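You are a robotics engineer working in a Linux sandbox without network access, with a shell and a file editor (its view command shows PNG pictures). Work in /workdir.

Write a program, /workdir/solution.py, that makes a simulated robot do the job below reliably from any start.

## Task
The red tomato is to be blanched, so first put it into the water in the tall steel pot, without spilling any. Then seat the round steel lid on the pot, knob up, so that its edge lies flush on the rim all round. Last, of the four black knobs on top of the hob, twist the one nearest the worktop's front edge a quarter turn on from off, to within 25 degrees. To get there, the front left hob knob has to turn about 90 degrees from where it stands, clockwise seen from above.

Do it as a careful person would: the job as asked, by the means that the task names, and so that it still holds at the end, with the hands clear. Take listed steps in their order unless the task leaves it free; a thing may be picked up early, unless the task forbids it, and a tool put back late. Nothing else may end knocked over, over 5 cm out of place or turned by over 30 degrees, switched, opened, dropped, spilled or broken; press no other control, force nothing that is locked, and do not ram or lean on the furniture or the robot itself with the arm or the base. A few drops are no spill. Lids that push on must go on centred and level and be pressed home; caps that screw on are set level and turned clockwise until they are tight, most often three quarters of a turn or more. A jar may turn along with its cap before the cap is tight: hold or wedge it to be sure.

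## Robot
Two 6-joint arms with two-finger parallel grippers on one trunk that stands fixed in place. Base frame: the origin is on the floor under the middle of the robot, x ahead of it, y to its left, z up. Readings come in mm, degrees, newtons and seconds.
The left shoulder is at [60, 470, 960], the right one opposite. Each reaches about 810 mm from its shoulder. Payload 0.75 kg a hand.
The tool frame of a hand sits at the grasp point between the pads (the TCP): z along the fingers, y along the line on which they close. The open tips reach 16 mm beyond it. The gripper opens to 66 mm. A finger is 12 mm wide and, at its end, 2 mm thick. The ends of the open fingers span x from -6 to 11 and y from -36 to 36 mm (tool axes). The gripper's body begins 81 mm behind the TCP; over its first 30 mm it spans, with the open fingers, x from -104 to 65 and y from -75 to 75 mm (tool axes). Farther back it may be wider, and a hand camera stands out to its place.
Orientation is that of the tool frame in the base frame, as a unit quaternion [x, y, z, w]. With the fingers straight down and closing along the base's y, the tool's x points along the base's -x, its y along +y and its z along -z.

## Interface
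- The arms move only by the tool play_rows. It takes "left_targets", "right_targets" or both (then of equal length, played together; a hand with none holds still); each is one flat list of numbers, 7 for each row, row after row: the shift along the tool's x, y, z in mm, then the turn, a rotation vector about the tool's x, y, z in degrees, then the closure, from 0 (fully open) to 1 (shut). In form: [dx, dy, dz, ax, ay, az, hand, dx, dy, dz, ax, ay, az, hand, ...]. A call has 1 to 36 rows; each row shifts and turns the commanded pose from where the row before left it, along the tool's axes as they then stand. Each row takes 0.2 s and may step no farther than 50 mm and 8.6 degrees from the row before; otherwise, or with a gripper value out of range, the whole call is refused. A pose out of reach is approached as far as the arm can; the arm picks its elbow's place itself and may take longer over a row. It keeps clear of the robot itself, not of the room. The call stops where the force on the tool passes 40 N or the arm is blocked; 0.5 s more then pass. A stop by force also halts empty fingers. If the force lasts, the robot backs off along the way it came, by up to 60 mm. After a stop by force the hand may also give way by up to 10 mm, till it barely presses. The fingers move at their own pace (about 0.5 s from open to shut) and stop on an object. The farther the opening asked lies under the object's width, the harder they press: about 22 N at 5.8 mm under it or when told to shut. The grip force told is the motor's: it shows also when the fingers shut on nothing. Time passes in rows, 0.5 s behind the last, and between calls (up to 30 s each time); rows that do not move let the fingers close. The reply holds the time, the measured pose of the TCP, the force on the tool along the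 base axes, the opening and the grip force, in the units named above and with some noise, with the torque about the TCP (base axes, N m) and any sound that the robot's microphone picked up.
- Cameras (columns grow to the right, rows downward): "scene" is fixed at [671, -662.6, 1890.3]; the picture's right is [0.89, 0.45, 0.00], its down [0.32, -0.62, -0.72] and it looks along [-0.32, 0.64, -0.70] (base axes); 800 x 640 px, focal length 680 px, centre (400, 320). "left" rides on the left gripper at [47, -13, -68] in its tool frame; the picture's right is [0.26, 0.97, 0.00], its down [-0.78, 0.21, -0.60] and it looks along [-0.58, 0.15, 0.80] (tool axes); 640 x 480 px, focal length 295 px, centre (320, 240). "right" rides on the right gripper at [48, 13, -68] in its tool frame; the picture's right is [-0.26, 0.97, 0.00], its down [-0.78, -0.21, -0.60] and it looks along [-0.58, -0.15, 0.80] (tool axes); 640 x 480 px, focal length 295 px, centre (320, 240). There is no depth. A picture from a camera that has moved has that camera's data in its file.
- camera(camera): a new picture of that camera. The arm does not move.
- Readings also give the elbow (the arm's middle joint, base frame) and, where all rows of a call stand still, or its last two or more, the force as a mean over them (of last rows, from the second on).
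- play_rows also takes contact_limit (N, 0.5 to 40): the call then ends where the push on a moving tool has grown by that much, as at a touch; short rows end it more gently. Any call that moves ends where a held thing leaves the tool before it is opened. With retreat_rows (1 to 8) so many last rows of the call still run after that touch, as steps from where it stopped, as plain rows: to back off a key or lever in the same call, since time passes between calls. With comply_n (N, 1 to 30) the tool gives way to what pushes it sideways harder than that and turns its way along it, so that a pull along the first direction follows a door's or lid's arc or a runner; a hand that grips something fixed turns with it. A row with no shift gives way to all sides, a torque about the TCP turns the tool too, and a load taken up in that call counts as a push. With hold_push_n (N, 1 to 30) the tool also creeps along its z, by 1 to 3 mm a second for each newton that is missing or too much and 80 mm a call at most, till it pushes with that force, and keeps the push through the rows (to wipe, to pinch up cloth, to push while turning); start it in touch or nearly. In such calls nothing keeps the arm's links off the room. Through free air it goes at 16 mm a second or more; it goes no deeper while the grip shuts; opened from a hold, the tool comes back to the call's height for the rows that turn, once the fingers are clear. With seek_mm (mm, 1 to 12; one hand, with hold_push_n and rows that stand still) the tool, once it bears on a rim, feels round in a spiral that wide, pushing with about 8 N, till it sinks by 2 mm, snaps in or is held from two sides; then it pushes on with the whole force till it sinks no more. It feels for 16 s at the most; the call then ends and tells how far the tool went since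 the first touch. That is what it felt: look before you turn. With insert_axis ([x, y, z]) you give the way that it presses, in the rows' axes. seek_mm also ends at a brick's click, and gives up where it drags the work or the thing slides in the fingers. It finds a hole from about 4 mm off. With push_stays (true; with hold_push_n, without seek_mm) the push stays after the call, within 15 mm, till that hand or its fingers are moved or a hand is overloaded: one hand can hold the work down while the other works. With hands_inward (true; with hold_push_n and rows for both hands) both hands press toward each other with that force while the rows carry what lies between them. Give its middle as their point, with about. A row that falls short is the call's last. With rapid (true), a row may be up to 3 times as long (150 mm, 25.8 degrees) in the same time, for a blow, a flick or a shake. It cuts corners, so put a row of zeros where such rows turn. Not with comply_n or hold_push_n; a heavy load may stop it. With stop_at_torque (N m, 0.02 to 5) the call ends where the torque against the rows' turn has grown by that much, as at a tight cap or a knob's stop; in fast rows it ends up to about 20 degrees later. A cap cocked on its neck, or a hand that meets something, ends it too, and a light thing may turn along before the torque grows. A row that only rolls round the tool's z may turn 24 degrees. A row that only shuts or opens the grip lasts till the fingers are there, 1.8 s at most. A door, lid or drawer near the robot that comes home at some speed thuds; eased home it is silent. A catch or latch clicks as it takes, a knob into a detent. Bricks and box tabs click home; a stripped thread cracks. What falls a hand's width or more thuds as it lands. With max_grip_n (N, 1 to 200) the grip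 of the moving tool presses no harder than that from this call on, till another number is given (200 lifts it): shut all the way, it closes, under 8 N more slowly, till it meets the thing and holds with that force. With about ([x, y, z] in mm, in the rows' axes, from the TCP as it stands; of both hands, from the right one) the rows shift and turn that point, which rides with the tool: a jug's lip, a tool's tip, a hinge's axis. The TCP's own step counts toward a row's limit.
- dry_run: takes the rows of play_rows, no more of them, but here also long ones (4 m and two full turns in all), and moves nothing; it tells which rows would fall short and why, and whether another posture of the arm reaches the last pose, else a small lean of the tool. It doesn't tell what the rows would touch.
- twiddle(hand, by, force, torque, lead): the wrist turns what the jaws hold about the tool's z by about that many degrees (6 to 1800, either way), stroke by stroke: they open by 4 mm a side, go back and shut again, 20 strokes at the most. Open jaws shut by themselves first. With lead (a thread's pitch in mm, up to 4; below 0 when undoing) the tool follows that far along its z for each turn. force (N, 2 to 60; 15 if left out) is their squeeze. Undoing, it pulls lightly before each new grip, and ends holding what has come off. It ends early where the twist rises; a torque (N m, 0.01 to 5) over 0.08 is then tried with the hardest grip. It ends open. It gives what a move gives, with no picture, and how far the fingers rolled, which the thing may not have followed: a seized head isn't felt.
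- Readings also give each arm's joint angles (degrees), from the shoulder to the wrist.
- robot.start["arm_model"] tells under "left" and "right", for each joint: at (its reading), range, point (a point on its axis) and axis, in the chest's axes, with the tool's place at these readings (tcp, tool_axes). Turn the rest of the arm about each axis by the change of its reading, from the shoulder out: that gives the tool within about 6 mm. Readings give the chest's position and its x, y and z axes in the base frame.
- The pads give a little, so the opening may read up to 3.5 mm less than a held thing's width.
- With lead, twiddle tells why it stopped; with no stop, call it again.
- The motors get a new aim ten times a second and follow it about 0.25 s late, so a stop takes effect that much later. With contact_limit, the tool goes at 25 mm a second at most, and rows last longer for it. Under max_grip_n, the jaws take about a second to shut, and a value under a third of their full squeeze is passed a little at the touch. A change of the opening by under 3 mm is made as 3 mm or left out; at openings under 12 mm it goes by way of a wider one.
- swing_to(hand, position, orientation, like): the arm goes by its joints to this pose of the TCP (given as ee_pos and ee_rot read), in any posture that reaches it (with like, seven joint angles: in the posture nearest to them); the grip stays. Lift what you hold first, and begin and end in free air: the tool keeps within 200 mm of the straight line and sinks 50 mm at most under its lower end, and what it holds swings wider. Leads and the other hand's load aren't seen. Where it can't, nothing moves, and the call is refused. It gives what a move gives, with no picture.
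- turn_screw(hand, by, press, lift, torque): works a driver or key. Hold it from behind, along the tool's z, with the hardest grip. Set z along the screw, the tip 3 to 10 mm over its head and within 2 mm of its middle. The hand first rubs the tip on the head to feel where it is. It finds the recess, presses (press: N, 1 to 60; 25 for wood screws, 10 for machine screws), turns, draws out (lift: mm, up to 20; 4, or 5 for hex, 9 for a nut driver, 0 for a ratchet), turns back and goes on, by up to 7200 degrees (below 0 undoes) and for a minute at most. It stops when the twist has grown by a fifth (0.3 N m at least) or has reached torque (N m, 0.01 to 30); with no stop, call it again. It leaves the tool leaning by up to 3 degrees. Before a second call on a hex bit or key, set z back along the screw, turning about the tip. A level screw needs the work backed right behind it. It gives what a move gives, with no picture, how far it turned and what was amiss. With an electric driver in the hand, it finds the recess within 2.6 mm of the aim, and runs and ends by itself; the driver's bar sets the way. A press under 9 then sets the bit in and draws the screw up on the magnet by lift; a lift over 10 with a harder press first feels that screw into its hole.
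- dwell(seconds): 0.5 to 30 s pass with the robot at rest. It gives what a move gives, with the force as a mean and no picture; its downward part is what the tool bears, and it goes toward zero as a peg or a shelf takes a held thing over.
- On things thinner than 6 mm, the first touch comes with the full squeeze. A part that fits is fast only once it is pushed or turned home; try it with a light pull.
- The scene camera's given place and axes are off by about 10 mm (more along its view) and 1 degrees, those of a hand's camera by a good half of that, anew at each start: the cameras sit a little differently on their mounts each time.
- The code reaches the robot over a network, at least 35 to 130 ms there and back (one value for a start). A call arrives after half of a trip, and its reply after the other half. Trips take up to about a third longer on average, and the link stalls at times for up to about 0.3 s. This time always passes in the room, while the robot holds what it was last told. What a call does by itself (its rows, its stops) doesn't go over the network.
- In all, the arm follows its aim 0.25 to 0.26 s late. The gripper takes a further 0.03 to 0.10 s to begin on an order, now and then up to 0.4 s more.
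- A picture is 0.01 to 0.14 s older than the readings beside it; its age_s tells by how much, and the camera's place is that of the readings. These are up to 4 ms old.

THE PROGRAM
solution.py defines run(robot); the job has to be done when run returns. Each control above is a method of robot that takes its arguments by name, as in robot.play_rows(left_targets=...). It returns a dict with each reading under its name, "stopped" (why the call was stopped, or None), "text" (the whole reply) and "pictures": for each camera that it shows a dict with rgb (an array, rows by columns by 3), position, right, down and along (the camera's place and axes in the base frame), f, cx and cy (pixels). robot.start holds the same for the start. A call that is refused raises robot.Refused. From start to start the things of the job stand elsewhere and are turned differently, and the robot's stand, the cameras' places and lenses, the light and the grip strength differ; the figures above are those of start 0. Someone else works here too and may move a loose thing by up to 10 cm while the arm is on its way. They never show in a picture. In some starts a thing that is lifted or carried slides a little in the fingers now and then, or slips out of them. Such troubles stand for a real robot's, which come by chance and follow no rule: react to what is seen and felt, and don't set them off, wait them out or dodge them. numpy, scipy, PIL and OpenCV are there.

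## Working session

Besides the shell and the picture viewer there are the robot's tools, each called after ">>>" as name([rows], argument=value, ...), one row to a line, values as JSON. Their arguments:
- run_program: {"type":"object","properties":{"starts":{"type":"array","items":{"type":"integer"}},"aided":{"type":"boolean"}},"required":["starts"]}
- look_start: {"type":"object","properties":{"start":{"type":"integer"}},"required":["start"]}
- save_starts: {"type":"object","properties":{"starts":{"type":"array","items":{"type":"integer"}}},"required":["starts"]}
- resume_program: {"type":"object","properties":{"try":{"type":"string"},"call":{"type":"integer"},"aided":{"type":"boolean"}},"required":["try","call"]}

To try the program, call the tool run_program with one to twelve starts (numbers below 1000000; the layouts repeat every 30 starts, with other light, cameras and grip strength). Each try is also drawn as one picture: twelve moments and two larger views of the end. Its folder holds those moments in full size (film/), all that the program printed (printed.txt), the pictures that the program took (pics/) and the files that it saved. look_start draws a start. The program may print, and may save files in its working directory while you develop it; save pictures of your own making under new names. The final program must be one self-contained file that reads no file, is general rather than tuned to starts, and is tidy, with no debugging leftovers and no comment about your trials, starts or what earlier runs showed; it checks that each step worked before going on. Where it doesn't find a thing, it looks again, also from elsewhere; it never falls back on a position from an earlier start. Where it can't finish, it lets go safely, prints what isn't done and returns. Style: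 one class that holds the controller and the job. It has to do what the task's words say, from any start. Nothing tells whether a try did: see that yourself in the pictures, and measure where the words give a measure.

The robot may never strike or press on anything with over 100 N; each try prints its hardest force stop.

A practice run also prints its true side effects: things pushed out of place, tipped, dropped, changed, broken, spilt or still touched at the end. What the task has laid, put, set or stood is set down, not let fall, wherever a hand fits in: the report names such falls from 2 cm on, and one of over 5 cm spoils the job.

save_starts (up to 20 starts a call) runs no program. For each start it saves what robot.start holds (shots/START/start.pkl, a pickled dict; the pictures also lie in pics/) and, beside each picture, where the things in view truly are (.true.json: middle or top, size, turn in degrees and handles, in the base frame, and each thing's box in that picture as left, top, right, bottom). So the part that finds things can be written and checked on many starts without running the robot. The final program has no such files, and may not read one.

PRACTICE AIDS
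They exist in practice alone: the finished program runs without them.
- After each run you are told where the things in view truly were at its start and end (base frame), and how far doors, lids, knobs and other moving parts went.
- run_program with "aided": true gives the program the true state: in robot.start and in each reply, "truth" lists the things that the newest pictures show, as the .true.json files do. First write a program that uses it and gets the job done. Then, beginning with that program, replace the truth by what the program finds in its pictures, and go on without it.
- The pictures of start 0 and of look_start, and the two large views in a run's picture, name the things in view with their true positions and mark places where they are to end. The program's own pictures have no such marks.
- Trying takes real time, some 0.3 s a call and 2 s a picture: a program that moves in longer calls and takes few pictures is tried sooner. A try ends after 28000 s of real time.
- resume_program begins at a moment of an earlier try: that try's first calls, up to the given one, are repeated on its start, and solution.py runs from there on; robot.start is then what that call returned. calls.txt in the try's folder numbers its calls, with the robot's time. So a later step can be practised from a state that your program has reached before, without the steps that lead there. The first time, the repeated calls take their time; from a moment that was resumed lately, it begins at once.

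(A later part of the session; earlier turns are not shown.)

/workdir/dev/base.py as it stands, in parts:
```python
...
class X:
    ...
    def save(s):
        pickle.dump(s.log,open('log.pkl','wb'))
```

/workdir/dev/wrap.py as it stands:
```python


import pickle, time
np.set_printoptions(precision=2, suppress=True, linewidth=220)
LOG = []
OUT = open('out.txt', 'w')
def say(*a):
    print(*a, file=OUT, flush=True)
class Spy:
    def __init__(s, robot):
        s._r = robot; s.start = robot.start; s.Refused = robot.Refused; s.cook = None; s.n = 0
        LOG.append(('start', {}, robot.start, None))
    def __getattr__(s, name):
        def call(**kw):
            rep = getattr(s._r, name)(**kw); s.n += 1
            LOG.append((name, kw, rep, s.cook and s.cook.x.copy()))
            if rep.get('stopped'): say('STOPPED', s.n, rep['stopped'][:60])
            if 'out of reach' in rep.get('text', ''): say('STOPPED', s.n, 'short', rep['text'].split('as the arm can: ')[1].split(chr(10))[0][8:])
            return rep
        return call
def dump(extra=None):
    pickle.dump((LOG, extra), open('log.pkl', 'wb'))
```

```bash
cd /workdir && python3 - <<'E'
from PIL import Image, ImageDraw
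import glob
def sheet(run, names, out):
    ims=[]
    for n in names:
        f=glob.glob(f'runs/{run}/pics/{n:03d}_left.png')[0]
        im=Image.open(f).convert('RGB').resize((400,300))
        ImageDraw.Draw(im).text((5,5),f'{run} {n}',fill=(255,255,0))
        ims.append(im)
    return ims
a=sheet('023_start100005',[51,54,66,69,73],'')
b=sheet('023_start66305',[45,48,58,60,64,74,76,78],'')
al=a+[Image.new('RGB',(400,300))]*3+b
S=Image.new('RGB',(1600,1200))
for i,im in enumerate(al): S.paste(im,((i%4)*400,(i//4)*300))
S.save('dev/a.png')
E
grep -n "def " solution.py | head -120; cat runs/023_start66305/calls.txt | sed -n 36,85p
```

```text
75:def rigid(shift=(0, 0, 0), turn=(0, 0, 0)):
82:def twist(six):
86:def hinge(axis, angle):
96:def apply(pose, points):
101:def step_between(start, end):
107:def bearing(v):
111:def unit(v):
115:def circle(radius, count, centre=(0, 0, 0)):
125:    def __init__(self, robot):
155:    def arm_geometry(self, hand):
166:    def links(self, hand, joints):
176:    def forward(self, hand, joints):
179:    def solve(self, hand, pose):
195:    def refine(self, hand, joints, pose, stiffness=0.02):
205:    def stance(self, hand, position, tilt, swing=0.0, roll=0.0):
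212:    def read_pose(self, hand):
216:    def read_joints(self, hand):
220:    def note(self, reply):
224:    def true_tool(self, hand, joints, x):
228:    def tool(self, hand):
231:    def posture(self, hand):
237:    def sag(self, hand, joints):
241:    def bear(self, hand, weight):
247:    def lag(self, hand, joints, rising):
254:    def play(self, hand, commands, **options):
274:    def drive(self, hand, path, free=True):
300:    def paced(self, hand, path, pace):
309:    def glide(self, hand, goal, pace):
313:    def line(self, hand, goal, pace=12.0, free=True):
329:    def settle(self, hand, goal, within, axes):
339:    def swing(self, hand, pose):
347:    def grip(self, hand, closure, **options):
353:    def search(self, cost, low, high, count=500, rounds=7):
363:    def pot_is_covered(self):
366:    def balls(self, hand, joints, laden=True):
372:    def clearance(self, hand, joints, floor=LOW_THINGS_Z, hollow=False):
394:    def room(self, hand, joints, **options):
401:    def strain(joints):
405:    def usable(self, hand, poses, **options):
411:    def route(self, hand, goal, level=False):
419:        def curve(bends):
423:        def cost(bends):
438:    def folding(self, joints, bearable):
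444:    def travel(self, hand, goal, pace=32.0, level=False):
463:    def viewpoint(self, hand, points, distance, steepness=(35, 90), unlike=()):
469:        def cost(joints):
486:    def behind_pot(self, eye, points):
496:    def tomato_stance(self, hand):
498:        def cost(trials):
510:    def dip(self, hand, top=None):
514:        def ends(trials):
520:        def cost(trials):
534:    def lid_tilt(self, hand):
545:    def knob_stance(self, turn):
549:            def poses(trials, hand=hand):
555:            def cost(trials, hand=hand):
571:    def knob_centre(self):
576:    def pose_of(self, thing, x=None):
582:    def place(self, thing):
585:    def reset(self, part, mean, spread):
593:    def expect(self, thing, xy, spread):
602:    def doubt(self, thing):
611:    def forget(self, thing):
616:    def age_slack(self, hand):
628:    def given_pose(picture):
634:    def camera_pose(self, view, x=None):
639:    def relative(self, view, thing, x):
645:    def linearise(self, view, thing, x):
657:    def state_for(self, view, thing, pose, move):
666:    def weigh(self, view, thing, x, points, pixels, normals, noise, scale):
685:    def view_of(self, camera, picture):
700:    def look(self, camera):
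709:    def project(view, seen):
712:    def pixels(self, view, points):
715:    def rays(self, view, pixels):
722:    def finger_edges(opening):
731:    def outline(self, view, thing):
740:    def own_fingers(self, view):
746:    def clear_of(self, view, blinds):
756:    def open_area(self, view, thing):
777:    def pick(image, pixels):
784:    def sample(view, pixels):
787:    def edge_nearness(self, view):
802:    def guesses(self, view, thing, free):
810:        def score(draws, reach):
843:    def trace(self, view, thing, x, free, reach):
872:    def match(self, view, thing):
892:    def spot(self, view, thing):
919:    def spot_dots(self, view):
931:    def knob_angle(self, view):
943:    def red_ball(self, view):
965:    def red_in_water(self, view):
980:    def in_pot(self, point):
983:    def find(self, hand, thing, distance=260.0, eyes=None):
1010:    def close_in(self, hand, thing, stages):
1024:    def holds(self, hand, width):
1027:    def rise(self, hand, least=0.0):
1033:    def release(self, hand, closure=0.0):
1049:    def withdraw(self, hand, closure=0.0):
1056:    def park(self, hand):
1061:    def survey(self):
1078:    def take_tomato(self):
1082:        def stages():
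1095:    def lower_tomato(self):
1120:    def tomato_in_pot(self):
1133:    def blanch_tomato(self):
1151:    def take_lid(self):
1155:        def stages():
1178:    def lid_over_pot(self, gap):
1187:    def gauge_lid(self, cameras, things=("lid", "pot")):
1196:    def centre_lid(self):
1206:    def place_lid(self):
1228:    def lid_is_seated(self, leeway):
1237:    def seat_lid(self):
1254:    def read_knob(self, hand, expected):
1265:    def twist_knob(self, turn):
1273:        def stages():
1292:    def turn_knob(self):
1307:    def succeeds(self, action, *arguments):
1316:    def let_go(self):
36 71.7 s camera
37 74.2 s play_rows
38 74.3 s camera
39 76.7 s play_rows
40 78.2 s play_rows
41 79.2 s play_rows
42 81.8 s play_rows
43 82.8 s play_rows
44 84.4 s play_rows
45 87.1 s play_rows
46 87.2 s camera
47 90.5 s play_rows
48 90.6 s camera
49 93.1 s play_rows
50 94.1 s play_rows
51 94.2 s camera
52 96.5 s play_rows
53 97.8 s play_rows
54 98.8 s play_rows
55 101.3 s play_rows
56 102.3 s play_rows
57 103.8 s play_rows
58 106.5 s play_rows
59 106.6 s camera
60 109.5 s play_rows
61 109.5 s camera
62 112.1 s play_rows
63 112.1 s camera
64 114.4 s play_rows
65 115.8 s play_rows
66 116.9 s play_rows
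67 119.1 s play_rows
68 119.1 s camera
69 126.9 s play_rows
70 126.9 s camera
71 127.6 s camera
72 130.6 s play_rows
73 131.5 s play_rows
74 132.5 s play_rows
75 133.5 s play_rows
76 134.5 s play_rows
77 135.4 s play_rows
78 135.5 s camera
79 136.2 s camera
80 138.2 s play_rows
81 139.2 s play_rows
82 140.1 s play_rows
83 140.2 s camera
84 140.9 s camera
85 143.9 s play_rows
```

View /workdir/dev/a.png

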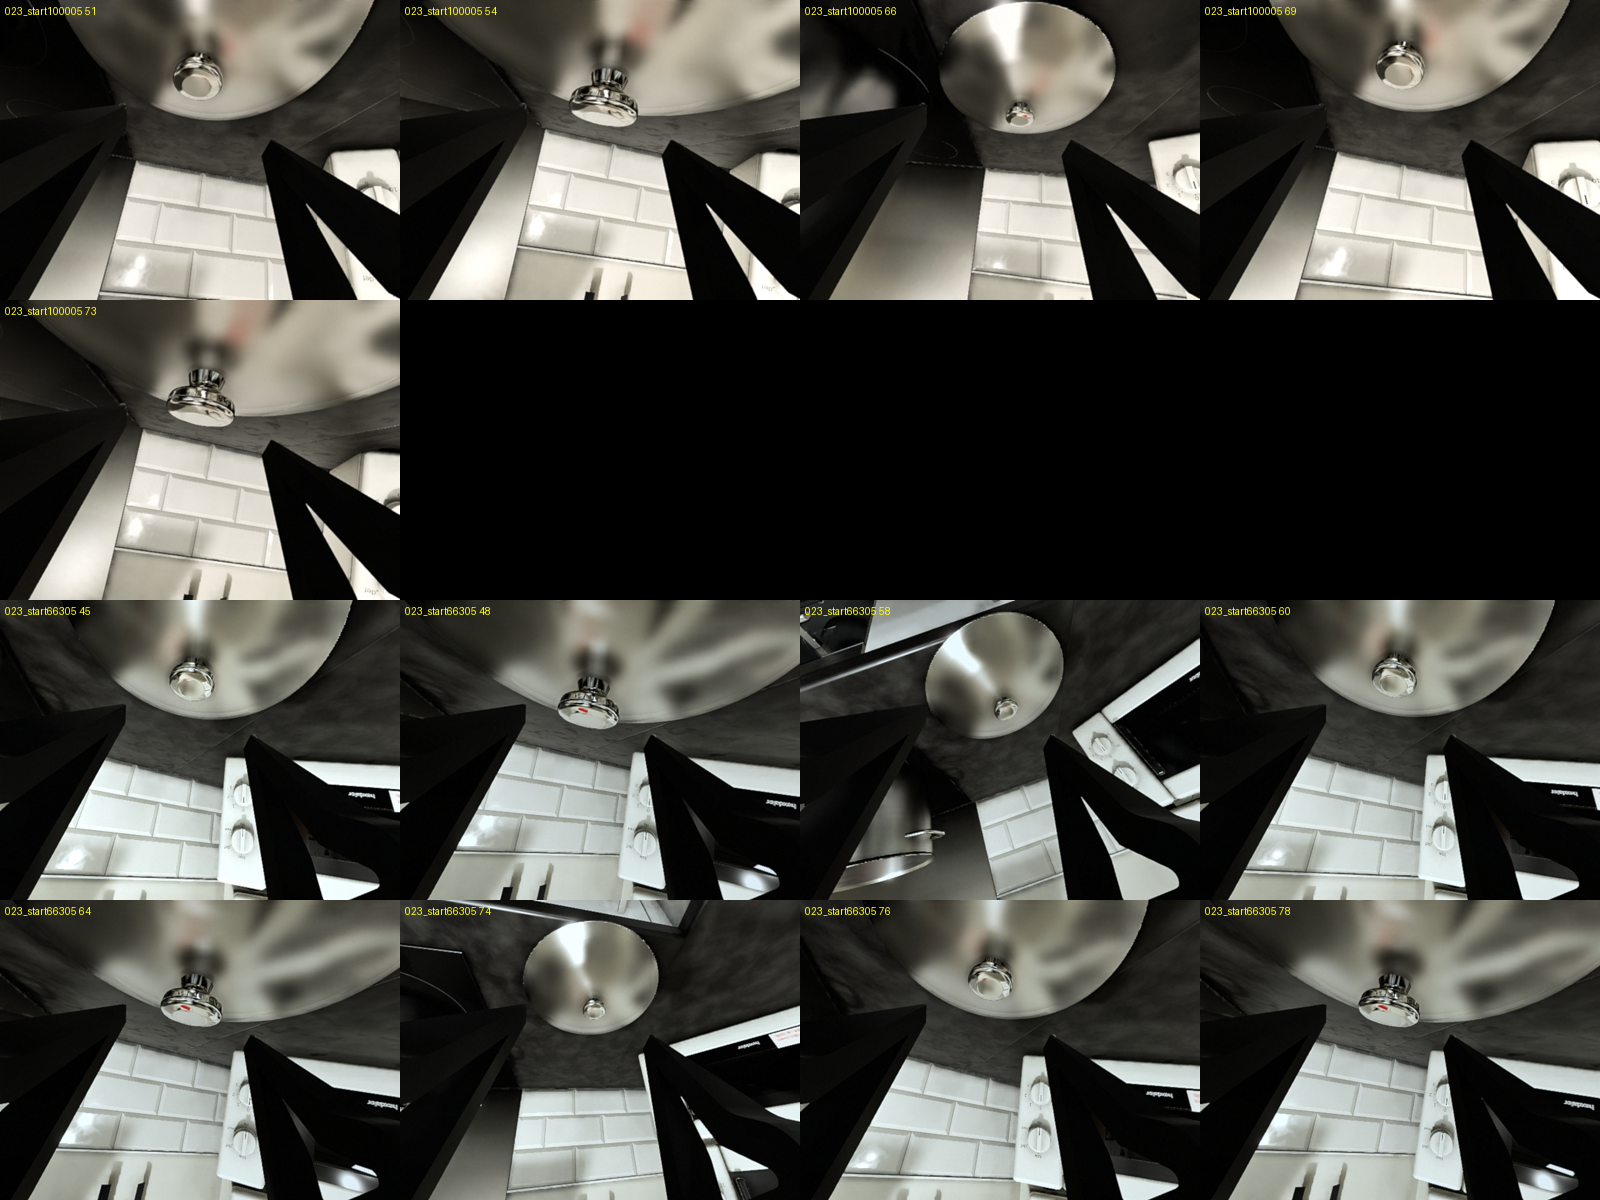

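```bash
cd /workdir && sed -n 1,74p solution.py && sed -n 1005,1339p solution.py
```

```text
"""Blanch the tomato: put it into the pot, seat the lid, turn the front hob knob on.

Lengths are in mm and angles in degrees; a pose is a 4x4 matrix in the base frame.
One Kalman filter holds the places of hob, pot and lid together with the errors of the
robot's joint readings and camera mounts. It is fed by fitting known outlines
(fingertips, hob rings, pot rim, lid edge) to the pictures. Moves are planned in true
joint angles against a model of the pot, and are played with the joints' friction
made up for.
"""
from types import SimpleNamespace

import cv2
import numpy as np
from numpy.linalg import inv, norm
from scipy.ndimage import map_coordinates
from scipy.spatial.transform import Rotation

HANDS = ("left", "right")
OTHER = dict(zip(HANDS, HANDS[::-1]))
CARRIER, WATCHER = HANDS  # the pot stands on the left arm's side
JOINTS = [0, 1, 3, 4, 5, 6]  # the six readings that belong to real joints
UP = np.array([0.0, 0.0, 1.0])

# Sizes of the things. Each thing's frame lies on its upright axis: the hob's on the
# glass under its front knob, the pot's in its rim, the lid's in its edge.
HOB_Z = 936.0
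HOB_RINGS = [(65.4, 170.0, 74.3), (310.0, 170.0, 94.3), (75.0, 420.0, 94.3), (319.7, 420.0, 74.3)]
HOB_DOTS = np.array([(-3.3, 43.8, 0), (66.6, 44.0, 0)])  # printed beside the first two knobs
POINTER = np.linspace((7, 0, 21), (14, 0, 21), 8)  # the white bar on the knob, when it is off
RIM_Z, RIM_RADIUS = 1127.0, 122.0
LID_Z, LID_RADIUS = 941.0, 122.4
SEATED_Z = RIM_Z + 4.0  # of the lid's edge on the rim
LID_KNOB = np.array([0.0, 0.0, 43.0])
LID_SLOPE = 25.0  # of its dome, at the edge
STEEPEST_ON_LID = 62.0  # the hand's tilt at which its camera still clears the dome
TOMATO_WIDTH, LID_KNOB_WIDTH, KNOB_WIDTH = 57.0, 37.0, 30.0  # as the jaws read them
TOMATO_Z, TOMATO_RADIUS = 956.0, 31.0
RELEASE_Z = 972.0  # the tomato's middle just above the pot's floor
KNOB_GRIP_HEIGHT = 22.0  # of the tool point over the hob
LOW_THINGS_Z = 990.0  # all that stands about, but for the pot, is lower than this
# Faces of the back wall and of the microwave in the hob's frame, as (x, y, offset) of their outward normals.
BACK_WALL = (-1.0, 0.0, -470.0)
MICROWAVE = np.array([(-0.735, -0.678, -760.0), (0.6, -0.8, -635.0)])

# Straight edges of a fingertip as its hand's camera sees them; y counts from the pad.
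FINGER_EDGES = np.array([[(14.1, 15.1, -14.0), (7.8, 2.1, 16.0)],
                         [(6.8, 0.2, 16.0), (-0.7, 0.1, 16.0)],
                         [(-1.7, 0.0, 16.0), (-15.8, 4.0, -24.0)]])
# Balls (x, y, z, radius) that cover forearm, wrist and hand, by link; each has a twin at -y.
BALLS = {2: [(0, 12, z, 28) for z in (0, 40, 80, 120, 160, 190)],
         3: [(0, 15, z, 25) for z in (-80, -55, -30, 0)],
         4: [(0, 15, 25, 26), (0, 15, 50, 26), (-38, 4, 52, 26)],
         5: [(2, 35, 10, 8), (1, 41, -10, 15), (0, 46, -35, 24), (0, 50, -62, 25), (14, 64, -90, 15),
             (-14, 64, -90, 15), (18, 30, -92, 20), (-18, 30, -92, 20), (54, 6, -92, 17), (47, 13, -72, 14),
             (-60, 4, -92, 19), (-95, 12, -113, 23), (-72, 12, -122, 22), (0, 6, -118, 33)]}
BALLS = {link: np.vstack([balls, np.multiply(balls, (1, -1, 1, 1))]) for link, balls in BALLS.items()}
# The joints' working range: short of their stops, and of a straight elbow.
LOWEST, HIGHEST = np.array([-120, -85, 28, -120, -60, -160]), np.array([120, 64, 160, 120, 120, 160])
EASY_ELBOW = 54.0  # with a straighter elbow, the joints' friction can read as a push that stops the arm

# Friction and sag hold each joint off its command, the shoulder the more the farther the wrist is out.
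LAG = np.array([(-0.08, 0.35, -0.6, -0.12, -0.35, -0.12), (0.08, 0.7, -0.25, 0.12, 0.0, 0.12)])  # falling, rising
SHOULDER_LAG_PER_MM = np.array([-0.0062, -0.0023])
LID_SAG = 0.05  # degrees that a joint gives under the lid, for each mm that a degree of it lifts the tool
DEAD_STEP = np.array([0.03, 0.08, 0.08, 0.1, 0.1, 0.2])  # smaller changes aren't worth a move
READING_STIFFNESS = 6.0  # weight of the joint readings against the reading of the tool's pose

# Where each part lies in the filter's state.
PARTS = ["left joints", "left mount", "left slack", "right joints", "right mount", "right slack",
         "scene mount", "hob", "pot", "lid", "tomato"]
STATE = {name: slice(6 * i, 6 * i + 6) for i, name in enumerate(PARTS)}
SLACK = np.array([0.7, 0.7, 0.7, 0.17, 0.17, 0.17])  # what the arm model doesn't explain


                return view
        raise RuntimeError("can't find the " + thing)

    # -------------------------------------------------------------- handling

    def close_in(self, hand, thing, stages):
        """Go through the poses that stages() gives, looking again at each; False if the thing has gone from there."""
        self.travel(hand, self.solve(hand, stages()[0]))
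        for stage in range(1, len(stages())):
            before = self.place(thing)
            seen = self.spot(self.look(hand), thing) or self.spot(self.look("scene"), thing)
            missing = not seen and thing != "hob" and stage == 1
            if missing or norm(self.place(thing) - before) > 15:
                return False
            goal = stages()[stage]
            if not (self.line(hand, goal) and self.settle(hand, goal, (2.5, 1.5, 2.5), goal[:3, :3])):
                return False
        return True

    def holds(self, hand, width):
        return abs(self.read[hand + "_opening"] - width) < 0.22 * width

    def rise(self, hand, least=0.0):
        """Go straight up till all of the hand and its load is above the low things."""
        centres, radii = self.balls(hand, self.posture(hand))
        lack = max(LOW_THINGS_Z + 10 - np.min(centres[:, 2] - radii), least)
        return lack < 5 or self.line(hand, rigid(lack * UP) @ self.tool(hand), pace=16.0)

    def release(self, hand, closure=0.0):
        """Open the hand, and note where the lid is left if it was in it."""
        if hand == CARRIER and self.held is not None:
            lid, self.held = self.pose_of("lid"), None
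            fell = not self.holds(hand, LID_KNOB_WIDTH)
            self.lid_astray |= fell
            if self.in_pot(lid[:3, 3]):
                self.reset("lid", [*lid[:3, 3], 0, 0, 0], [4, 4, 3, 2, 2, 0])
            else:
                self.expect("lid", lid[:2, 3], 5)
            if fell:
                self.doubt("lid")
        self.bear(hand, 0.0)
        self.grip(hand, closure)
        self.load[hand] = np.zeros((0, 4))

    def withdraw(self, hand, closure=0.0):
        """Open the hand, and draw it back along its fingers and up."""
        self.release(hand, closure)
        if self.clearance(hand, self.posture(hand)) < 20:
            self.line(hand, self.tool(hand) @ rigid((0, 0, -45)))
            self.rise(hand)

    def park(self, hand):
        self.travel(hand, self.solve(hand, self.stance(hand, self.arm[hand].shoulder + (240, 0, 280), 10)))

    # ------------------------------------------------------------ the survey

    def survey(self):
        """Find the things, and learn from them how arms and cameras truly stand."""
        view = self.view_of("scene", self.robot.start["pictures"]["scene"])
        if self.spot(view, "pot"):
            self.expect("hob", self.place("pot")[:2] - (70, 380), (120, 150))
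        for thing in ("hob", "lid", "tomato"):
            self.spot(view, thing)
        for hand in HANDS:
            for tilt in (60, 72, 48):
                self.swing(hand, self.stance(hand, self.arm[hand].shoulder + (340, 0, 260), tilt))
                if self.spot(self.look(hand), "fingers"):
                    break
        for thing in ("pot", "lid", "hob"):
            self.find(CARRIER, thing)

    # ------------------------------------------------------------ the tomato

    def take_tomato(self):
        """Grip the tomato gently and lift it; False if it isn't in the hand then."""
        tilt, swing = self.tomato_stance(CARRIER)

        def stages():
            grasp = self.stance(CARRIER, self.place("tomato"), tilt, swing)
            return [grasp @ rigid((0, 0, -back)) for back in (100, 45, 3)]

        if not self.close_in(CARRIER, "tomato", stages):
            return False
        self.grip(CARRIER, 1.0, max_grip_n=5.0)
        self.load[CARRIER] = np.array([(0, 0, 3, TOMATO_RADIUS + 2)])
        self.picked_at = self.tool(CARRIER)
        if self.holds(CARRIER, TOMATO_WIDTH):
            self.rise(CARRIER)
        return self.holds(CARRIER, TOMATO_WIDTH)

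    def lower_tomato(self):
        """Take the tomato down into the water and let it go there; False if it left the hand before."""
        for _ in range(4):
            self.travel(CARRIER, self.dip(CARRIER)[0], pace=26.0)
            if not self.holds(CARRIER, TOMATO_WIDTH):
                self.release(CARRIER)
                return False
            before = self.place("pot")
            if not any([self.spot(self.look(camera), "pot") for camera in ("scene", CARRIER)]):
                self.find(CARRIER, "pot")
                continue
            high, deep, room = self.dip(CARRIER, self.posture(CARRIER))
            if norm(self.place("pot") - before) > 12 or room < 4:
                continue
            self.glide(CARRIER, deep, 14.0)
            arrived = self.tool(CARRIER)[2, 3] < self.forward(CARRIER, deep)[2, 3] + 15
            kept = self.holds(CARRIER, TOMATO_WIDTH)
            if arrived or not kept:
                self.release(CARRIER)
            if not any(self.glide(CARRIER, high, 18.0) for _ in range(10)):
                raise RuntimeError("the hand doesn't get out of the pot")
            if arrived or not kept:
                return kept
        raise RuntimeError("the hand doesn't get into the pot")

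    def tomato_in_pot(self):
        """Whether the tomato shows in the water, looking in from up to three sides."""
        eyes = []
        for _ in range(3):
            floor = circle(50, 8, self.place("pot") * (1, 1, 0) + RELEASE_Z * UP)[0]
            self.travel(CARRIER, self.viewpoint(CARRIER, floor, 330, (60, 90), eyes))
            view = self.look(CARRIER)
            self.spot(view, "pot")
            if self.red_in_water(view):
                return True
            eyes.append(self.camera_pose(view)[:3, 3])
        return False

    def blanch_tomato(self):
        for _ in range(8):
            self.find(CARRIER, "tomato", 220)
            if not self.take_tomato():
                self.withdraw(CARRIER)
                continue
            set_down = self.lower_tomato()
            if self.spot(self.look("scene"), "tomato"):
                continue  # it lies outside the pot
            if self.tomato_in_pot():
                return
            if set_down:
                print("The tomato was let go on the pot's floor, but doesn't show through the water.")
                return
        raise RuntimeError("the tomato got away each time")

    # --------------------------------------------------------------- the lid

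    def take_lid(self):
        """Grip the lid by its knob and lift it; False if it isn't in the hand then."""
        tilt = self.lid_tilt(CARRIER)

        def stages():
            lid = self.pose_of("lid")
            knob = apply(lid, [LID_KNOB])[0]
            askew = rigid(knob, np.degrees(np.cross(UP, lid[:3, 2]))) @ rigid(-knob)
            hover = [(tilt, 45)] if self.pot_is_covered() else [(min(tilt, 30), 100), (tilt, 45)]
            return [askew @ self.stance(CARRIER, knob, lean) @ rigid((0, 0, -back))
                    for lean, back in hover + [(tilt, 0)]]

        if not self.close_in(CARRIER, "lid", stages):
            return False
        self.grip(CARRIER, 1.0, max_grip_n=200.0)
        if not self.holds(CARRIER, LID_KNOB_WIDTH):
            return False
        self.picked_at = self.tool(CARRIER)
        self.held = inv(self.picked_at) @ self.pose_of("lid")
        self.held[1, 3] -= apply(self.held, [LID_KNOB])[0, 1]  # the jaws centre the knob
        self.reset("lid", 0, [1.0, 0.7, 1.0, 1.0, 1.0, 1.0])
        ring = apply(self.held, circle(LID_RADIUS - 10, 36)[0])
        self.load[CARRIER] = np.c_[ring, np.full(len(ring), 11.0)]
        self.bear(CARRIER, 1.0)
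        self.rise(CARRIER, 25.0)
        return self.holds(CARRIER, LID_KNOB_WIDTH)

    def lid_over_pot(self, gap):
        """The tool's pose that holds the lid level, this far above its seat."""
        grip = inv(self.tool(CARRIER)) @ self.pose_of("lid")
        seat = self.place("pot") + (SEATED_Z - RIM_Z + gap) * UP
        lid = self.stance(CARRIER, seat, np.degrees(np.arccos(-grip[2, 2]))) @ grip
        lid = rigid(turn=np.degrees(np.cross(lid[:3, 2], UP))) @ lid
        lid[:3, 3] = seat
        return lid @ inv(grip)

    def gauge_lid(self, cameras, things=("lid", "pot")):
        """See how the lid hangs in the fingers now, and where the pot is."""
        self.P[STATE["lid"], STATE["lid"]] += np.diag(np.square([3.0, 0.3, 3.0, 1.0, 3.0, 1.0]))
        self.P[STATE["pot"], STATE["pot"]] += np.diag(np.square([0.3, 0.3, 0, 0, 0, 0]))
        for camera in cameras:
            view = self.look(camera)
            for thing in things:
                self.spot(view, thing)

    def centre_lid(self):
        """Slide the lid on the rim until its knob stands over the pot's middle."""
        for _ in range(4):
            off = self.place("pot") + (SEATED_Z - RIM_Z) * UP + LID_KNOB - apply(self.pose_of("lid"), [LID_KNOB])[0]
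            off[2] = min(off[2], 0)
            if norm(off[:2]) < 0.8 and off[2] > -3:
                break
            centred = self.refine(CARRIER, self.posture(CARRIER), rigid(off) @ self.tool(CARRIER))
            self.drive(CARRIER, [centred], free=False)

    def place_lid(self):
        """Carry the lid over the pot, line it up there and set it down; False if it left the hand before."""
        self.gauge_lid(["scene"])
        gap = max(32 - self.strain(self.solve(CARRIER, self.lid_over_pot(32))), 20)
        self.travel(CARRIER, self.solve(CARRIER, self.lid_over_pot(gap)), pace=22.0, level=True)
        for _ in range(6):
            if not self.holds(CARRIER, LID_KNOB_WIDTH):
                return False
            self.gauge_lid(["scene", WATCHER])
            off, lean = self.place("lid") - self.place("pot"), np.degrees(norm(self.pose_of("lid")[:2, 2]))
            if norm(off[:2]) < 2 and off[2] < 24 and lean < 1.2:
                break
            goal = self.lid_over_pot(13 if norm(off[:2]) < 15 else gap)
            self.line(CARRIER, goal, pace=8.0)
            self.settle(CARRIER, goal, (1.2, 1.2, 3.0), np.eye(3))
        self.line(CARRIER, self.lid_over_pot(0), pace=4.0, free=False)
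        self.bear(CARRIER, -0.8)
        self.centre_lid()
        self.gauge_lid(["scene", WATCHER], ["lid"])
        self.centre_lid()
        return self.holds(CARRIER, LID_KNOB_WIDTH)

    def lid_is_seated(self, leeway):
        """Whether the lid lies centred, level and all the way down, as seen from several sides."""
        if not self.pot_is_covered():
            return False
        for camera in ("scene", WATCHER):
            self.spot(self.look(camera), "lid")
        off, lean = self.place("lid") - self.place("pot"), np.degrees(norm(self.pose_of("lid")[:2, 2]))
        return norm(off[:2]) < 2.5 * leeway and lean < 0.55 * leeway and self.place("lid")[2] < SEATED_Z + 2 * leeway

    def seat_lid(self):
        """One hand sets the lid on while the other one watches, anew until it lies flush."""
        self.find(CARRIER, "lid")
        self.find(WATCHER, "hob")
        rim = circle(RIM_RADIUS, 12, self.place("pot") + 10 * UP)[0]
        self.travel(WATCHER, self.viewpoint(WATCHER, rim, 400, (32, 45)))
        self.spot(self.look(WATCHER), "pot")
        for attempt in range(8):
            placed = self.take_lid() and self.place_lid()
            self.withdraw(CARRIER)
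            self.find(CARRIER, "lid")
            if placed and self.lid_is_seated(leeway=1 + 0.08 * attempt):
                return
        raise RuntimeError("the lid won't lie flush")

    # -------------------------------------------------------------- the knob

    def read_knob(self, hand, expected):
        """The knob's angle; one that isn't as expected has to show in two views. None if it can't be read."""
        eyes, angles = [], [expected]
        for _ in range(4):
            angle = self.knob_angle(self.find(hand, "hob", 190, eyes))
            if angle is not None:
                if np.any(np.abs(np.subtract(angles, angle)) < 10):
                    return angle
                angles.append(angle)
        return None

    def twist_knob(self, turn):
        """Grip the knob and turn it clockwise; how far the fingers turned with it."""
        hand, stance = self.knob_stance(turn)
        if hand == CARRIER:
            self.park(WATCHER)
        self.find(hand, "hob", 190)
        self.grip(hand, 0.25)

        def stages():
            return [self.stance(hand, self.knob_centre(), *stance) @ rigid((0, 0, -back)) for back in (45, 0)]

        turned = 0.0
        if self.close_in(hand, "hob", stages):
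            self.grip(hand, 1.0, max_grip_n=200.0)
            if self.holds(hand, KNOB_WIDTH):
                path, first = [self.posture(hand)], self.tool(hand)
                for angle in np.linspace(0, turn, 16)[1:]:
                    pose = hinge(2, -angle) @ first
                    pose[:3, 3] = first[:3, 3]
                    path.append(self.refine(hand, path[-1], pose))
                self.drive(hand, self.paced(hand, np.array(path), 27.0), free=False)
                turned = -bearing(self.tool(hand)[:3, :3] @ first[0, :3])
        self.withdraw(hand, 0.25)
        if hand == CARRIER:
            self.park(hand)
        return turned

    def turn_knob(self):
        self.park(CARRIER)
        angle = 0.0
        for _ in range(4):
            angle += self.twist_knob(90 - angle)
            seen = self.read_knob(WATCHER, angle)
            angle = angle if seen is None else seen
            if abs(angle - 90) < 13:
                if seen is None:
                    print("The knob was turned, but its pointer couldn't be read.")
                return
        raise RuntimeError("the knob stands at %.0f degrees" % angle)

    # --------------------------------------------------------------- the job

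    def succeeds(self, action, *arguments):
        """Carry out an action; if it can't be finished, say why."""
        try:
            action(*arguments)
        except (RuntimeError, np.linalg.LinAlgError, self.robot.Refused) as trouble:
            print("Trouble: %s." % trouble)
            return False
        return True

    def let_go(self):
        """Set down what is still in the hand, if possible where it was picked up, and open both."""
        if len(self.load[CARRIER]) and self.read[CARRIER + "_opening"] > 10:
            self.succeeds(self.travel, CARRIER, self.solve(CARRIER, rigid(50 * UP) @ self.picked_at), 22.0, True)
            tool = self.tool(CARRIER)
            self.succeeds(self.line, CARRIER, rigid((self.picked_at - tool)[2, 3] * UP) @ tool, 6.0)
        for hand in HANDS:
            self.succeeds(self.withdraw, hand)

    def work(self):
        steps = [(self.blanch_tomato, "putting the tomato into the pot"), (self.seat_lid, "seating the lid"),
                 (self.turn_knob, "turning the knob")]
        if self.succeeds(self.survey):
            while steps and self.succeeds(steps[0][0]):
                del steps[0]
        if steps:
            self.let_go()
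            print("Not done: %s." % ", ".join(name for _, name in steps))
        for hand in HANDS:
            self.succeeds(self.park, hand)


def run(robot):
    Cook(robot).work()
```

```bash
cd /workdir && sed -n 212,352p solution.py; ls runs/023_start66305/film runs/023_start100005/film; cat dev/mk.sh dev/final.sh; ls dev src
```

```text
    def read_pose(self, hand):
        return rigid(self.read[hand + "_ee_pos"],
                     Rotation.from_quat(self.read[hand + "_ee_rot"]).as_rotvec(degrees=True))

    def read_joints(self, hand):
        joints = np.array(self.read[hand + "_joint angles"])[JOINTS] * self.arm[hand].sense
        return self.refine(hand, joints, self.read_pose(hand), READING_STIFFNESS)

    def note(self, reply):
        self.read.update(reply)
        self.joints = {hand: self.read_joints(hand) for hand in HANDS}

    def true_tool(self, hand, joints, x):
        """The tool's true pose when these joint angles are read."""
        return self.forward(hand, joints + x[STATE[hand + " joints"]]) @ twist(x[STATE[hand + " slack"]])

    def tool(self, hand):
        return self.true_tool(hand, self.joints[hand], self.x)

    def posture(self, hand):
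        """The arm's true joint angles."""
        return self.refine(hand, self.joints[hand] + self.x[STATE[hand + " joints"]], self.tool(hand))

    # ---------------------------------------------------------------- moving

    def sag(self, hand, joints):
        """The change of the joints' commands that bears the weight of the lid."""
        return LID_SAG * 100 * (self.forward(hand, joints + 0.01 * np.eye(6)) - self.forward(hand, joints))[:, 2, 3]

    def bear(self, hand, weight):
        """Take up a weight, given in lids, without moving; below zero, press down."""
        change, self.weight[hand] = weight - self.weight[hand], weight
        if change:
            self.play(hand, [self.command[hand] + change * self.sag(hand, self.joints[hand])] * 2)

    def lag(self, hand, joints, rising):
        """How far each joint's command has to lie from its reading while the angle rises, or falls."""
        reach = norm((self.links(hand, joints)[3][:3, 3] - self.arm[hand].shoulder)[:2])
        lag = LAG + self.extra_lag[hand] + np.outer((1.5, 0.5), self.weight[hand] * self.sag(hand, joints))
        lag[:, 1] += SHOULDER_LAG_PER_MM * reach
        return np.where(rising, lag[1], lag[0])

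    def play(self, hand, commands, **options):
        """Play rows that take the commanded joint angles through these; False if the call ended early."""
        rows, start = [], self.command[hand]
        for end in commands:
            step = step_between(self.forward(hand, start), self.forward(hand, end))
            count = 1 + int(max(norm(step[:3]) / 45, norm(step[3:]) / 8))
            stations = np.linspace(start, end, count + 1)
            poses = self.forward(hand, stations)
            rows += [(joints, [*step, self.closure[hand]])
                     for joints, step in zip(stations[1:], step_between(poses[:-1], poses[1:]))]
            start = end
        for first in range(0, len(rows), 36):
            batch = rows[first:first + 36]
            flat = [float(value) for _, row in batch for value in row]
            self.note(self.robot.play_rows(**{hand + "_targets": flat}, **options))
            self.command[hand] = self.joints[hand] if self.read["stopped"] else batch[-1][0]
            if self.read["stopped"] or "out of reach" in self.read["text"]:
                return False
        return True

    def drive(self, hand, path, free=True):
        """Follow true joint angles, a row for each, with every command led by its joint's lag.

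        In free air the lags are learnt from where the arm ends up.
        """
        anchor, read = self.posture(hand), self.joints[hand]
        error, lag = anchor - read, self.command[hand] - read
        rising, driven, aims, lags = np.zeros(6, bool), np.zeros(6, bool), [], []
        for joints in path:
            moves = np.abs(joints - anchor) > DEAD_STEP
            rising, driven = np.where(moves, joints > anchor, rising), driven | moves
            anchor = np.where(moves, joints, anchor)
            lag = np.where(driven, self.lag(hand, joints, rising), lag)
            aims.append(anchor - error)
            lags.append(lag)
        done = self.play(hand, np.add(aims + aims[-1:], lags + lags[-1:]))
        short = np.array(aims) - self.joints[hand]
        done = done and norm(short[-1, :3]) < 6
        if not done and not self.read["stopped"]:
            self.command[hand] = self.joints[hand] + lags[norm(short[:, :3], axis=1).argmin()]
        if done and free:
            extra = self.extra_lag[hand]
            extra[rising.astype(int), range(6)] += 0.5 * np.clip(np.where(driven, short[-1], 0), -0.8, 0.8)
            np.clip(extra, -1.5, 1.5, out=extra)
        return done

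    def paced(self, hand, path, pace):
        """The path cut into rows of about pace mm, easing in and out."""
        steps = step_between(self.forward(hand, path[:-1]), self.forward(hand, path[1:]))
        way = np.cumsum(np.r_[0, np.maximum(norm(steps[:, :3], axis=1), 4.5 * norm(steps[:, 3:], axis=1)) + 1e-6])
        count = int(way[-1] / pace) + 3
        speed = np.minimum(np.minimum(np.arange(1, count + 1), np.arange(count, 0, -1)), 3)
        marks = way[-1] * np.cumsum(speed) / speed.sum()
        return np.stack([np.interp(marks, way, angles) for angles in path.T], 1)

    def glide(self, hand, goal, pace):
        """Move all joints evenly to a posture."""
        return self.drive(hand, self.paced(hand, np.linspace(self.posture(hand), goal, 12), pace))

    def line(self, hand, goal, pace=12.0, free=True):
        """Move the tool straight to a pose, or as far that way as it gets with a bent elbow."""
        for _ in range(3):
            path, start = [self.posture(hand)], self.tool(hand)
            step = step_between(start, goal)
            for share in np.linspace(0, 1, 13)[1:]:
                joints = self.refine(hand, path[-1], start @ twist(share * step))
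                if len(path) > 1 and joints[2] < min(LOWEST[2] - 3, path[-1][2]):
                    break
                path.append(joints)
            if self.drive(hand, self.paced(hand, np.array(path), pace), free):
                return True
            if self.read["stopped"]:
                break
        return False

    def settle(self, hand, goal, within, axes):
        """Edge up to a pose nearby until the readings agree with it along each of these axes."""
        for _ in range(7):
            if np.all(np.abs((self.tool(hand) - goal)[:3, 3] @ axes) < within):
                break
            self.drive(hand, [self.refine(hand, self.posture(hand), goal)])
            if self.read["stopped"]:
                return False
        return True

    def swing(self, hand, pose):
        """Go to a pose in free air by the robot's own means, which also fixes what the command is."""
        joints = self.solve(hand, pose)
        self.note(self.robot.swing_to(
            hand=hand, position=pose[:3, 3].tolist(), orientation=Rotation.from_matrix(pose[:3, :3]).as_quat().tolist(),
            like=np.insert(joints * self.arm[hand].sense, 2, 0).tolist()))
        self.command[hand] = self.joints[hand] if self.read["stopped"] else joints

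    def grip(self, hand, closure, **options):
        self.closure[hand] = closure
        self.play(hand, [self.command[hand]] * 3, **options)

    # -------------------------------------------------------------- planning

runs/023_start100005/film:
00_0s.png
01_21s.png
02_40s.png
03_53s.png
04_66s.png
05_86s.png
06_103s.png
07_117s.png
08_124s.png
09_140s.png
10_165s.png
11_185s.png

runs/023_start66305/film:
00_0s.png
01_22s.png
02_42s.png
03_54s.png
04_74s.png
05_93s.png
06_107s.png
07_127s.png
08_136s.png
09_149s.png
10_174s.png
11_201s.png
#!/bin/bash
cd /workdir; ./dev/build.sh; cat dev/core.py dev/wrap.py dev/job.py > solution.py; python3 -m py_compile solution.py; rm -rf __pycache__
#!/bin/bash
cd /workdir; cat src/*.py > solution.py; python3 -m py_compile solution.py; rm -rf __pycache__
dev:
a.png
ba.py
base.py
build.sh
core.py
cq.py
e1.py
e2.py
e3.py
e4.py
e5.py
e6.py
e7.py
ed.py
f2.pkl
f2.py
f3.py
f4.py
final.sh
fing.py
fr.py
inpot.py
job.py
kin.py
layouts.pkl
m0.png
m1.png
m2.png
m3.png
m4.png
mk.sh
mock.py
mont.py
off.py
ortho.py
p1.py
p2.py
p3.py
plot.py
posed.pkl
rp.py
sag.py
seq.py
sfm.py
sheet.py
show.py
sm.py
solution_020.py
solution_final.py
t1.py
t2.py
t3.py
t4.py
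t5.py
t6.py
t7.py
t8.py
t9.py
tab.py
tom.py
wrap.py
z.py

src:
00_head.py
10_init.py
20_kin.py
25_move.py
27_plan.py
30_filter.py
40_vision.py
45_find.py
50_job.py
90_run.py
```

```bash
cd /workdir && python3 - <<'E'
from PIL import Image, ImageDraw
rows={'27156':[46,49,54,56],'370364':[49,53,58,61],'600348':[46,49,54,56],'7813':[46,49,54,56]}
S=Image.new('RGB',(1440,1080))
for r,(s,ns) in enumerate(rows.items()):
    for c,n in enumerate(ns):
        im=Image.open(f'runs/023_start{s}/pics/{n:03d}_left.png').convert('RGB').resize((360,270))
        ImageDraw.Draw(im).text((5,5),f'{s} {n}',fill=(255,255,0))
        S.paste(im,(c*360,r*270))
S.save('dev/a.png')
E
```

```text
(no output)
```

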